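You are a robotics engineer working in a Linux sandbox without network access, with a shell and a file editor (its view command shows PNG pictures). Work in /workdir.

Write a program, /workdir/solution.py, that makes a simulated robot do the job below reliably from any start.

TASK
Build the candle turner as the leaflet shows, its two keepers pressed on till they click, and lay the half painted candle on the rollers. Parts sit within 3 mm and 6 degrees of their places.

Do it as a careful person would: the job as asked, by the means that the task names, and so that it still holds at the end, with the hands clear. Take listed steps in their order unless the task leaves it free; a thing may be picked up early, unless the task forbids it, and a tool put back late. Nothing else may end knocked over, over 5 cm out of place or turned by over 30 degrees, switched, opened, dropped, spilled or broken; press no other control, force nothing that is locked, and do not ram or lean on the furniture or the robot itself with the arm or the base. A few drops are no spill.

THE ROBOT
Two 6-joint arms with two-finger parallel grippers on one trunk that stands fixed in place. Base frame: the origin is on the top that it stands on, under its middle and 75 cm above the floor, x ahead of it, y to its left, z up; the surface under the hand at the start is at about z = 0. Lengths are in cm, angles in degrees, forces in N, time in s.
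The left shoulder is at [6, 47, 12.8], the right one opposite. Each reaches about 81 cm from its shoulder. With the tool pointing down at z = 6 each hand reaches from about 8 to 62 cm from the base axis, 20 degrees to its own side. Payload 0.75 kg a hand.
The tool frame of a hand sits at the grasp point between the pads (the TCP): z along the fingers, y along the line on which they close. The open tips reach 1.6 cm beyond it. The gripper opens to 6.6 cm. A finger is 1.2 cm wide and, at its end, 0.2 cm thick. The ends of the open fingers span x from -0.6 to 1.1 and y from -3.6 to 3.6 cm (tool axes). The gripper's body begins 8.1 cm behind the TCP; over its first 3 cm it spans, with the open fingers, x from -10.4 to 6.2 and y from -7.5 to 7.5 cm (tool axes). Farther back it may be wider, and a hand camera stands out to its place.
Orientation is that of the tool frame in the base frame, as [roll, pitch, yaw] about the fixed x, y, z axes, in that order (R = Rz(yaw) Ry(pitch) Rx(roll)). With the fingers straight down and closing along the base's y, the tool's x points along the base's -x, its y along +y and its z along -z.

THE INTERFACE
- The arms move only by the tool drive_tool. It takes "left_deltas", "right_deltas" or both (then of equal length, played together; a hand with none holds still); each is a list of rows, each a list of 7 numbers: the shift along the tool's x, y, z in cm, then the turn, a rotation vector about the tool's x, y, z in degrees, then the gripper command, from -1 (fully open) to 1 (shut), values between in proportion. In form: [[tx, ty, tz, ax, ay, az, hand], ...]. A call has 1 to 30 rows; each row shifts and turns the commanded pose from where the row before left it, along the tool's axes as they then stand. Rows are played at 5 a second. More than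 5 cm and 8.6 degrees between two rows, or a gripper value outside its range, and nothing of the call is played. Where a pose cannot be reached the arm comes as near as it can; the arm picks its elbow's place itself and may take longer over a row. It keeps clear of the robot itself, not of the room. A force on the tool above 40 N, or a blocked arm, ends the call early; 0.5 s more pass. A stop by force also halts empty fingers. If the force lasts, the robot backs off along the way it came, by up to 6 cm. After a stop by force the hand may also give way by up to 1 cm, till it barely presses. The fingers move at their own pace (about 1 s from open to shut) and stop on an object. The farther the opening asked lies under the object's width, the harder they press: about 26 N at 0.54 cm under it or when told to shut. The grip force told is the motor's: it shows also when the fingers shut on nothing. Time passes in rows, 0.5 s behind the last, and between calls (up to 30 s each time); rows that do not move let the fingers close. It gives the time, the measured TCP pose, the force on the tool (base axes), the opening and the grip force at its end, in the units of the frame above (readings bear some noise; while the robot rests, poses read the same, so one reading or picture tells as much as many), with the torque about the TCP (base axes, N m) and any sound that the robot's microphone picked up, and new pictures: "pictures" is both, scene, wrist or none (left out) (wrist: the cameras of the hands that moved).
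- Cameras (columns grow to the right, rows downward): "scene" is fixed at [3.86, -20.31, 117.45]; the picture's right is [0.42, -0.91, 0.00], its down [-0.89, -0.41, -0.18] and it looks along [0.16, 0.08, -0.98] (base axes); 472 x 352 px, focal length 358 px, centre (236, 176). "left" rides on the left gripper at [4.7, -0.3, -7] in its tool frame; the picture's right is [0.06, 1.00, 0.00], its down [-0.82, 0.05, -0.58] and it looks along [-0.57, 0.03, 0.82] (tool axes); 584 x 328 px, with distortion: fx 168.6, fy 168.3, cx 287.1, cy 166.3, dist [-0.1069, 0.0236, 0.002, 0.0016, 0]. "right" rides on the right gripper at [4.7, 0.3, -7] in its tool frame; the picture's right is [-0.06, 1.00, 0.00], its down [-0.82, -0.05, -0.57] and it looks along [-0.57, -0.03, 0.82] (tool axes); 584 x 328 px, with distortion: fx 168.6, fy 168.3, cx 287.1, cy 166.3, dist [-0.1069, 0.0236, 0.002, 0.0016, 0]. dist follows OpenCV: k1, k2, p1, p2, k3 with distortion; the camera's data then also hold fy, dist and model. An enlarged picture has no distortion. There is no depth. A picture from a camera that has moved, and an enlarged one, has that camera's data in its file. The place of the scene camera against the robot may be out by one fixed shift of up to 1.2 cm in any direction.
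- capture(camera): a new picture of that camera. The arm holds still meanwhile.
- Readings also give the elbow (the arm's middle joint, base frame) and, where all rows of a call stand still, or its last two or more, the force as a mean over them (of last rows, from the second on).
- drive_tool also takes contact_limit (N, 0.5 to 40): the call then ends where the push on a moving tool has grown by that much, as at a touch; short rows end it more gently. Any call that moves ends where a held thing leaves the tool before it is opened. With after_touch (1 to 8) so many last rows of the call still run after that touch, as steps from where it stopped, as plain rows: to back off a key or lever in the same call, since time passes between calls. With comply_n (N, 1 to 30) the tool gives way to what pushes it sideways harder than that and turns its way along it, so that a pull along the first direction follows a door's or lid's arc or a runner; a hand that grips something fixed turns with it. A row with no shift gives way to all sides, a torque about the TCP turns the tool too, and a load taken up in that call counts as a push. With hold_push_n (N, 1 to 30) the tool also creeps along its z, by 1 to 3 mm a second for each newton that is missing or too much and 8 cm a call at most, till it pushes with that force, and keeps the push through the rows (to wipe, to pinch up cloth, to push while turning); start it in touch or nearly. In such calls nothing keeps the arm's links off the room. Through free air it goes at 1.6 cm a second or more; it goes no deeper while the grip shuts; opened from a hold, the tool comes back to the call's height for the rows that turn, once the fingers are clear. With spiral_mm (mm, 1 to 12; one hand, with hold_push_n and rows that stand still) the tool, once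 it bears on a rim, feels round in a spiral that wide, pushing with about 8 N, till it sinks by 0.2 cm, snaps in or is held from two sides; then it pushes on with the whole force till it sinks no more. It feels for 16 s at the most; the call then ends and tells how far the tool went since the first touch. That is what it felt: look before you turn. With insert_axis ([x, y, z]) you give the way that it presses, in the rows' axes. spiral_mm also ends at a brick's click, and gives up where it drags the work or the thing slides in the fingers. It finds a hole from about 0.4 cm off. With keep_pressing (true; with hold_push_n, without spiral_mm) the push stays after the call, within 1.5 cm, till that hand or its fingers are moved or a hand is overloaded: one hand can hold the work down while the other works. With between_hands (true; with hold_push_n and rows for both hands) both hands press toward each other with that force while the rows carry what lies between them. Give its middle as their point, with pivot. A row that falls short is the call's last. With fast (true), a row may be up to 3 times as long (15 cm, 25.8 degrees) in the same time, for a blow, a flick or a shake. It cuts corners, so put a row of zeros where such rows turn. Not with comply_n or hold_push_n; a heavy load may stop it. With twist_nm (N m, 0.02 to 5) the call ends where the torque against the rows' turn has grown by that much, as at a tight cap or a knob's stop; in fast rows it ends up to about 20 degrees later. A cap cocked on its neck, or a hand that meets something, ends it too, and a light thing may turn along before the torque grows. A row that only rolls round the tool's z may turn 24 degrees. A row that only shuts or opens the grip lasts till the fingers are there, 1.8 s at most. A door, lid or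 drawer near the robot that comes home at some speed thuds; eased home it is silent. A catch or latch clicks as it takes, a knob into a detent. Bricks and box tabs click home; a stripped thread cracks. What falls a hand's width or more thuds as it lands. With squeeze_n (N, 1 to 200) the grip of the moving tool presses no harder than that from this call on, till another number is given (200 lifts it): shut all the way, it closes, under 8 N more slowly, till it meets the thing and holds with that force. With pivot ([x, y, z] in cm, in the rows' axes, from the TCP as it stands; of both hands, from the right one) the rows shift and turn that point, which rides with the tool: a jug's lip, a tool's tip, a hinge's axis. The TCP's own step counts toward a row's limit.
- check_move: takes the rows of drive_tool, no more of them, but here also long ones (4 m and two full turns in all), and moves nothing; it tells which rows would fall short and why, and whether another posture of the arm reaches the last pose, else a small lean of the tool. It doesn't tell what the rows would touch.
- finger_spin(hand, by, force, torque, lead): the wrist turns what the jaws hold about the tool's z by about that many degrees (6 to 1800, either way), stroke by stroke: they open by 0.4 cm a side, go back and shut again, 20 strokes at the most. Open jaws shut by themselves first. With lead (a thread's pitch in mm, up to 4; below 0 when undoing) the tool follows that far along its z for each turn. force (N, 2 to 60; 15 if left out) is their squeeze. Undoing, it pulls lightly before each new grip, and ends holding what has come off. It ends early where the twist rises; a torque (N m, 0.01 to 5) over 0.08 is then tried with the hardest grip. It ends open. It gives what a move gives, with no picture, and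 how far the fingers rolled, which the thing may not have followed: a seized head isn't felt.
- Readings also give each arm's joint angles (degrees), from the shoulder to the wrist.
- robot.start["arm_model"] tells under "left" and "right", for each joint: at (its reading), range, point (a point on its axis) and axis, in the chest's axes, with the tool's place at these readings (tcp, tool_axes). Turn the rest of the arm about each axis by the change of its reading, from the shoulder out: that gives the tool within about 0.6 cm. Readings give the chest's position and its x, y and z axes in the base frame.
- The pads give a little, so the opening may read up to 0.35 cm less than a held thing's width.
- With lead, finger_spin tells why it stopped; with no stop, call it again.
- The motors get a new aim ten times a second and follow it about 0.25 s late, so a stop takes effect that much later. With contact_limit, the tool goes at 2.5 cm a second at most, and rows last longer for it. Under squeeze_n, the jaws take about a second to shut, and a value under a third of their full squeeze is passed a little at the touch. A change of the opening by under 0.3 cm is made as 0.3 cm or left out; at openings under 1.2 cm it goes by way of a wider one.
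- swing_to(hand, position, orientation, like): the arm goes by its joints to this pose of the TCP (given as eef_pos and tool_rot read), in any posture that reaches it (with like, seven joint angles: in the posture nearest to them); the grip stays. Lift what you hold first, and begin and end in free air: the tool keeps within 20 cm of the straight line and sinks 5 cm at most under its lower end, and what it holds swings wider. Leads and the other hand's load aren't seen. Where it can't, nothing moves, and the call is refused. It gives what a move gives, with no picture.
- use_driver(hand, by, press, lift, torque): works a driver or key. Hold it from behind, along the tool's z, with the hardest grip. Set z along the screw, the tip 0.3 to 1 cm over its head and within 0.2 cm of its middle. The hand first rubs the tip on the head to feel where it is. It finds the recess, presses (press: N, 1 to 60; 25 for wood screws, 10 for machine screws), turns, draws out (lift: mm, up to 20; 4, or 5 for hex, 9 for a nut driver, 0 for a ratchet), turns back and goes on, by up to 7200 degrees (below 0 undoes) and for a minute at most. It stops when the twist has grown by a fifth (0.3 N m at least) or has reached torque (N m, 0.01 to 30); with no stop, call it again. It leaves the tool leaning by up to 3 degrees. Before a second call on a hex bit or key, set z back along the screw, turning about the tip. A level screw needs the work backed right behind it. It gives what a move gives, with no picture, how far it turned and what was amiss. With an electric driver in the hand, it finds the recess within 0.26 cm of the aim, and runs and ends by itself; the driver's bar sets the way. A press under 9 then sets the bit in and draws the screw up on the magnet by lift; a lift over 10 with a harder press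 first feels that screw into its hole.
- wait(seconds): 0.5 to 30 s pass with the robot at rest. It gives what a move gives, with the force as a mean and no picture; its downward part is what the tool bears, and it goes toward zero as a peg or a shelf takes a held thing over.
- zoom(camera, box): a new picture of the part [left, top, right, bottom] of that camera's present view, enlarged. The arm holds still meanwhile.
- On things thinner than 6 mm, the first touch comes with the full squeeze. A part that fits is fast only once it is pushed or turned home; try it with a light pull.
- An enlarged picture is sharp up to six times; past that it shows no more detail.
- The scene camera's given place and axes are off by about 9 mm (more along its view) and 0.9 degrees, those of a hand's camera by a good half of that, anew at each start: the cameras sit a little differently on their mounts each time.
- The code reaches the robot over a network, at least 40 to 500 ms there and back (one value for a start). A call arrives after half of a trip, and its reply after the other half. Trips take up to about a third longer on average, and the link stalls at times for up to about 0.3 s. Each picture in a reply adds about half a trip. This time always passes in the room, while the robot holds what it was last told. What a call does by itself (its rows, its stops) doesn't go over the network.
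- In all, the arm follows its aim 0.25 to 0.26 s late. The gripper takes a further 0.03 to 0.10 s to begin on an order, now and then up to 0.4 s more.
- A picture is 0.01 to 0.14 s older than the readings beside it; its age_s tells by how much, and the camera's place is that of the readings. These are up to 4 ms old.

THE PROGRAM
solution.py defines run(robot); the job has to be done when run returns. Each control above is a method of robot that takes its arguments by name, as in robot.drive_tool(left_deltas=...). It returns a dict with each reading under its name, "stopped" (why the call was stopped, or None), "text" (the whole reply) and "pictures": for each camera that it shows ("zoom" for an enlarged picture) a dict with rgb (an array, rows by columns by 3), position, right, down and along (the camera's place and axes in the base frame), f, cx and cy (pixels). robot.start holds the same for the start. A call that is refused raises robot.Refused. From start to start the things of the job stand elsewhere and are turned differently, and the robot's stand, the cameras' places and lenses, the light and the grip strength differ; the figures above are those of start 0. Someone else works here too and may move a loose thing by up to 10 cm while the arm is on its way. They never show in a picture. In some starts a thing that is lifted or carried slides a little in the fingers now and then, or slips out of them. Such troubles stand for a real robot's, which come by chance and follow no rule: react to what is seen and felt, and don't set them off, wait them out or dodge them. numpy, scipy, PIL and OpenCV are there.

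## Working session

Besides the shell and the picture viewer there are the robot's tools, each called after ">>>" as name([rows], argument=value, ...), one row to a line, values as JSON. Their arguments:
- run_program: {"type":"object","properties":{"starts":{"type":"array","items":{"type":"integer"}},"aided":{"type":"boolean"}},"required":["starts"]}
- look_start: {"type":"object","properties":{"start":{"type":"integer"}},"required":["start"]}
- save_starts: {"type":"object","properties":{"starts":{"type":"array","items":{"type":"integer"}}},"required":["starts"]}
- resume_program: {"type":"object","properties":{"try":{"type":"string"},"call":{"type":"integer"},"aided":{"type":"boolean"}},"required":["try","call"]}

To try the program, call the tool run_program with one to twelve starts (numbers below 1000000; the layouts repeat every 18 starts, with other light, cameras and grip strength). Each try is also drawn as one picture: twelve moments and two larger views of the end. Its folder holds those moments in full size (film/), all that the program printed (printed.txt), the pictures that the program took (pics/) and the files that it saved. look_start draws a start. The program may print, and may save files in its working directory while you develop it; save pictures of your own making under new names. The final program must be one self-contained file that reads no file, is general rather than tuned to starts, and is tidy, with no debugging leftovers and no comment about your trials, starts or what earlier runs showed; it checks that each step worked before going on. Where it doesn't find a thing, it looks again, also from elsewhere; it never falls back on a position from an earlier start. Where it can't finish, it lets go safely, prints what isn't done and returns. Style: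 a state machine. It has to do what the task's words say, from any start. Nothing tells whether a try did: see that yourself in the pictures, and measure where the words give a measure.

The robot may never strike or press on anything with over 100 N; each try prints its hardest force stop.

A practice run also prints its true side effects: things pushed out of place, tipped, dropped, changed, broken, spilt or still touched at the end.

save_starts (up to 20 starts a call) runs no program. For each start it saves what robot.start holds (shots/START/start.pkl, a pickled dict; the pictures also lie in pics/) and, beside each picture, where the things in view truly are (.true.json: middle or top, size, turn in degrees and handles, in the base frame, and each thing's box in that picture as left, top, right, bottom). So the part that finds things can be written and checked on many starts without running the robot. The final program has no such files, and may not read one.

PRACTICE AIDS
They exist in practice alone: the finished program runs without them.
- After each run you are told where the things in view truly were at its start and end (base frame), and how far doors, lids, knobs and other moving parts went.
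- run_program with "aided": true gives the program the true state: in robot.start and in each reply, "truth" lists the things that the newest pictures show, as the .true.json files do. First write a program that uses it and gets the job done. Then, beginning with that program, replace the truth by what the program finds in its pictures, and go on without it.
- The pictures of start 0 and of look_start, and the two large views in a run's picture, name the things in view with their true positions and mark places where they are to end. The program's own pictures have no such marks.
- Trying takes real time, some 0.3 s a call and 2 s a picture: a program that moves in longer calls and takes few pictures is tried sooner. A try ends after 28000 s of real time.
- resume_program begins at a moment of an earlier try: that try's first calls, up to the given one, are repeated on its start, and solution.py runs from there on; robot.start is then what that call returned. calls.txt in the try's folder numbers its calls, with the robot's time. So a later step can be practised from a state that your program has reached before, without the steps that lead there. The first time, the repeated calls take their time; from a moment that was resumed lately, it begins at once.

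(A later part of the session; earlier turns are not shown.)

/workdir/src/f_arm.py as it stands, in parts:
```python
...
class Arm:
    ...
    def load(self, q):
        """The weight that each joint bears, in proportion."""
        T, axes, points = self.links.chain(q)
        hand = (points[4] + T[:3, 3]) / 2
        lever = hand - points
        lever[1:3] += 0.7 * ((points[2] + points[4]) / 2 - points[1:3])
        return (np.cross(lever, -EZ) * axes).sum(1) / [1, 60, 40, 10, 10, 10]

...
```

View /workdir/tmp/m.png

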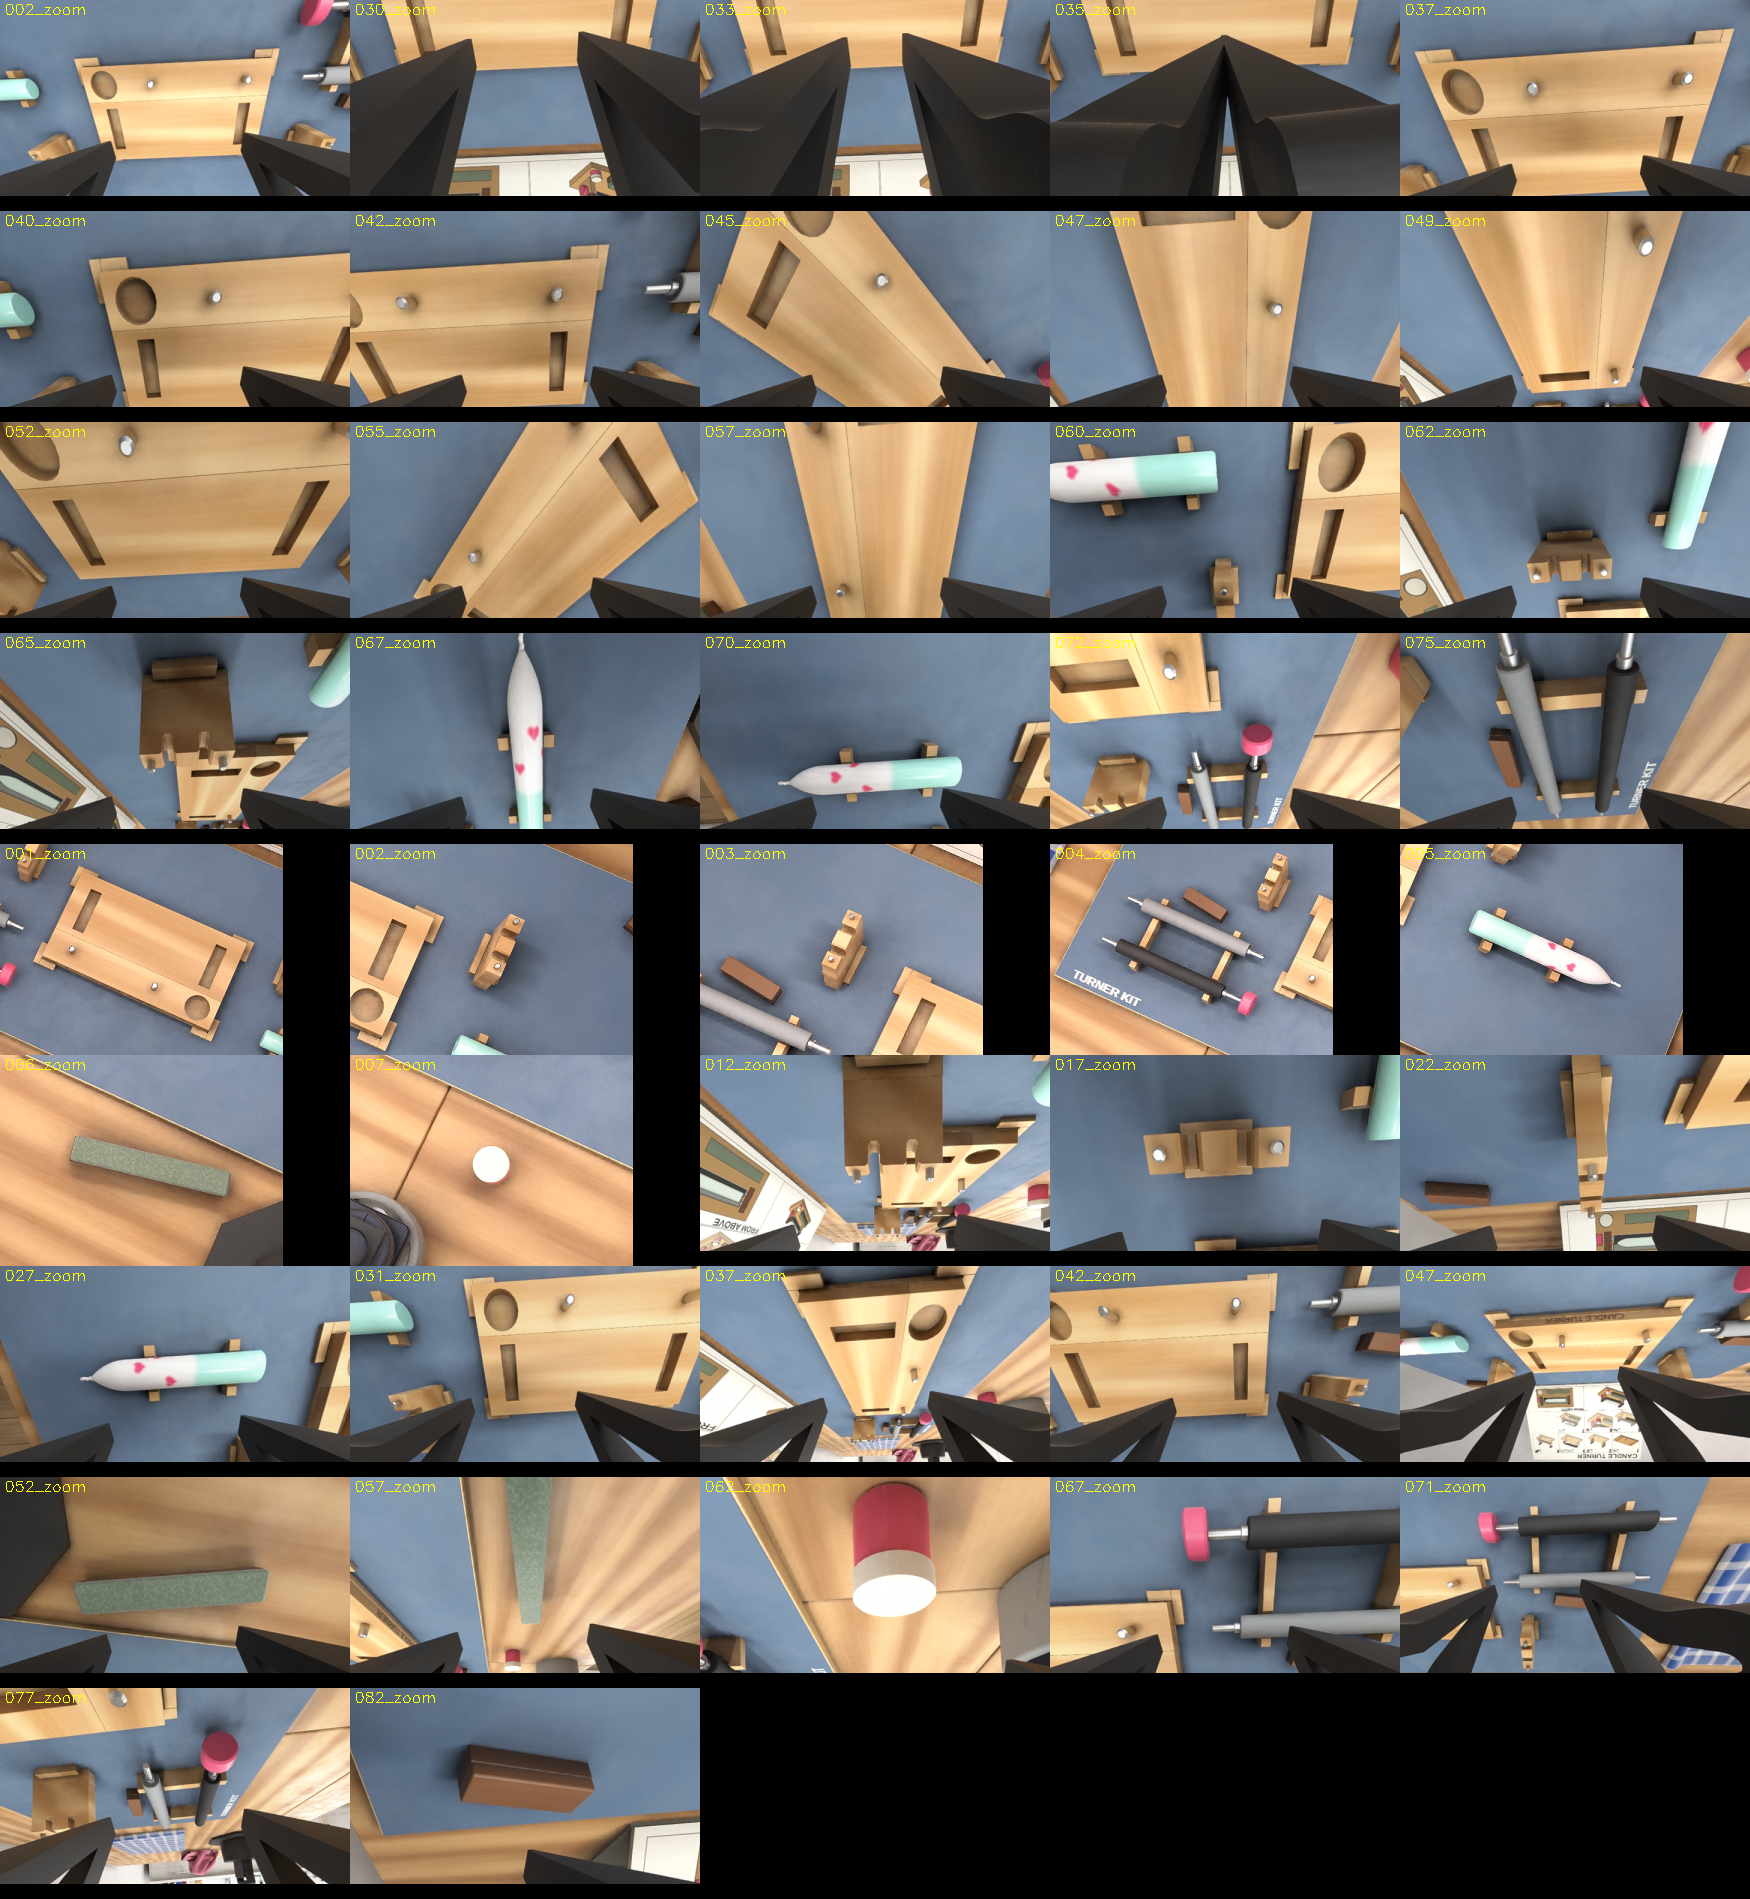

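```bash
cd /workdir; python3 - <<'E'
import pickle,numpy as np
log,ex=pickle.load(open('runs/008_start0/log.pkl','rb'))
for i,(n,k,r) in enumerate(log):
    if i>=len(log)-9 and n=='drive_tool':
        print(i,n,{a:(np.round(np.sum(b,0),2) if 'deltas' in a else b) for a,b in k.items()},r['right_eef_pos'],r['right_tool_rot'],r['right_joint angles'])
print(log[-5][2]['text']);print(log[-5][2].keys())
E
```

```text
26 drive_tool {'right_deltas': array([ 0.22,  0.1 ,  0.9 , -0.06,  1.48,  0.  ,  3.  ])} [34.79, -24.85, 8.92] [-177.6, 0.2, 179.5] [38.7, 7.3, 0.0, 108.2, -2.1, 65.9, 40.0]
28 drive_tool {'right_deltas': array([-0.05, -0.01,  0.57,  1.02, -1.06, -0.36,  3.  ])} [34.89, -25.05, 8.28] [-176.9, 0.6, 179.8] [38.7, 7.9, 0.0, 108.8, -3.0, 64.9, 40.2]
29 drive_tool {'right_deltas': array([0., 0., 0., 0., 0., 0., 3.]), 'hold_push_n': 10, 'spiral_mm': 4} [34.95, -24.58, 6.76] [-176.2, 1.1, 179.9] [39.7, 9.8, 0.0, 109.4, -4.0, 62.5, 41.7]
31 drive_tool {'right_deltas': array([0.  , 0.  , 0.  , 0.  , 0.  , 0.  , 0.27])} [34.94, -24.53, 6.76] [-176.4, 1.1, 179.9] [39.7, 9.8, 0.0, 109.4, -3.9, 62.4, 41.6]
32 drive_tool {'right_deltas': array([-0.26, -0.11, -6.67, -0.74, -0.6 ,  0.18,  0.36])} [34.96, -24.47, 12.67] [-176.1, 0.7, 179.7] [39.7, 5.7, 0.0, 102.7, -3.6, 73.7, 41.1]
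time_s: 45.4
left_eef_pos: [29.76, 47.11, 24.02]
left_tool_rot: [179.9, 0.0, -179.8]
left_contact_force: [1.6, 0.0, -0.1]
left_mean force: [1.82, 0.0, 0.44]
left_ft_torque: [-0.04, 0.0, -0.01]
left_gripper_width: 6.6
left_finger_force: 0.1
left_joint angles: [-0.2, -22.9, 0.0, 110.6, -0.1, 92.4, 0.0]
left_elbow: [-0.19, 47.01, 42.81]
right_eef_pos: [34.95, -24.58, 6.76]
right_tool_rot: [-176.2, 1.1, 179.9]
right_contact_force: [-0.9, -0.3, 2.3]
right_mean force: [-0.07, 0.07, 10.49]
right_ft_torque: [0.24, -0.07, -0.03]
right_gripper_width: 1.31
right_finger_force: 26.2
right_joint angles: [39.7, 9.8, 0.0, 109.4, -4.0, 62.5, 41.7]
right_elbow: [14.51, -39.99, 41.3]
right joints allow a turn about the tool's z of: [130.0, -210.0]
the right tool went since the first touch: [0.11, 0.39, -1.35]
chest position: [-0.0, -0.0, 12.79]
chest axes: [[1.0, 0.0, 0.0001], [0.0, 1.0, 0.0], [-0.0001, 0.0, 1.0]]
stopped in row 3 (right hand): it sank and bears again, or is held from two sides; the commanded pose is now the measured one
dict_keys(['stopped', 'text', 'time_s', 'left_eef_pos', 'left_tool_rot', 'left_contact_force', 'left_mean force', 'left_ft_torque', 'left_gripper_width', 'left_finger_force', 'left_joint angles', 'left_elbow', 'right_eef_pos', 'right_tool_rot', 'right_contact_force', 'right_mean force', 'right_ft_torque', 'right_gripper_width', 'right_finger_force', 'right_joint angles', 'right_elbow', "right joints allow a turn about the tool's z of", 'the right tool went since the first touch', 'chest position', 'chest axes', 'stopped in row 3 (right hand)', 'pictures'])
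```

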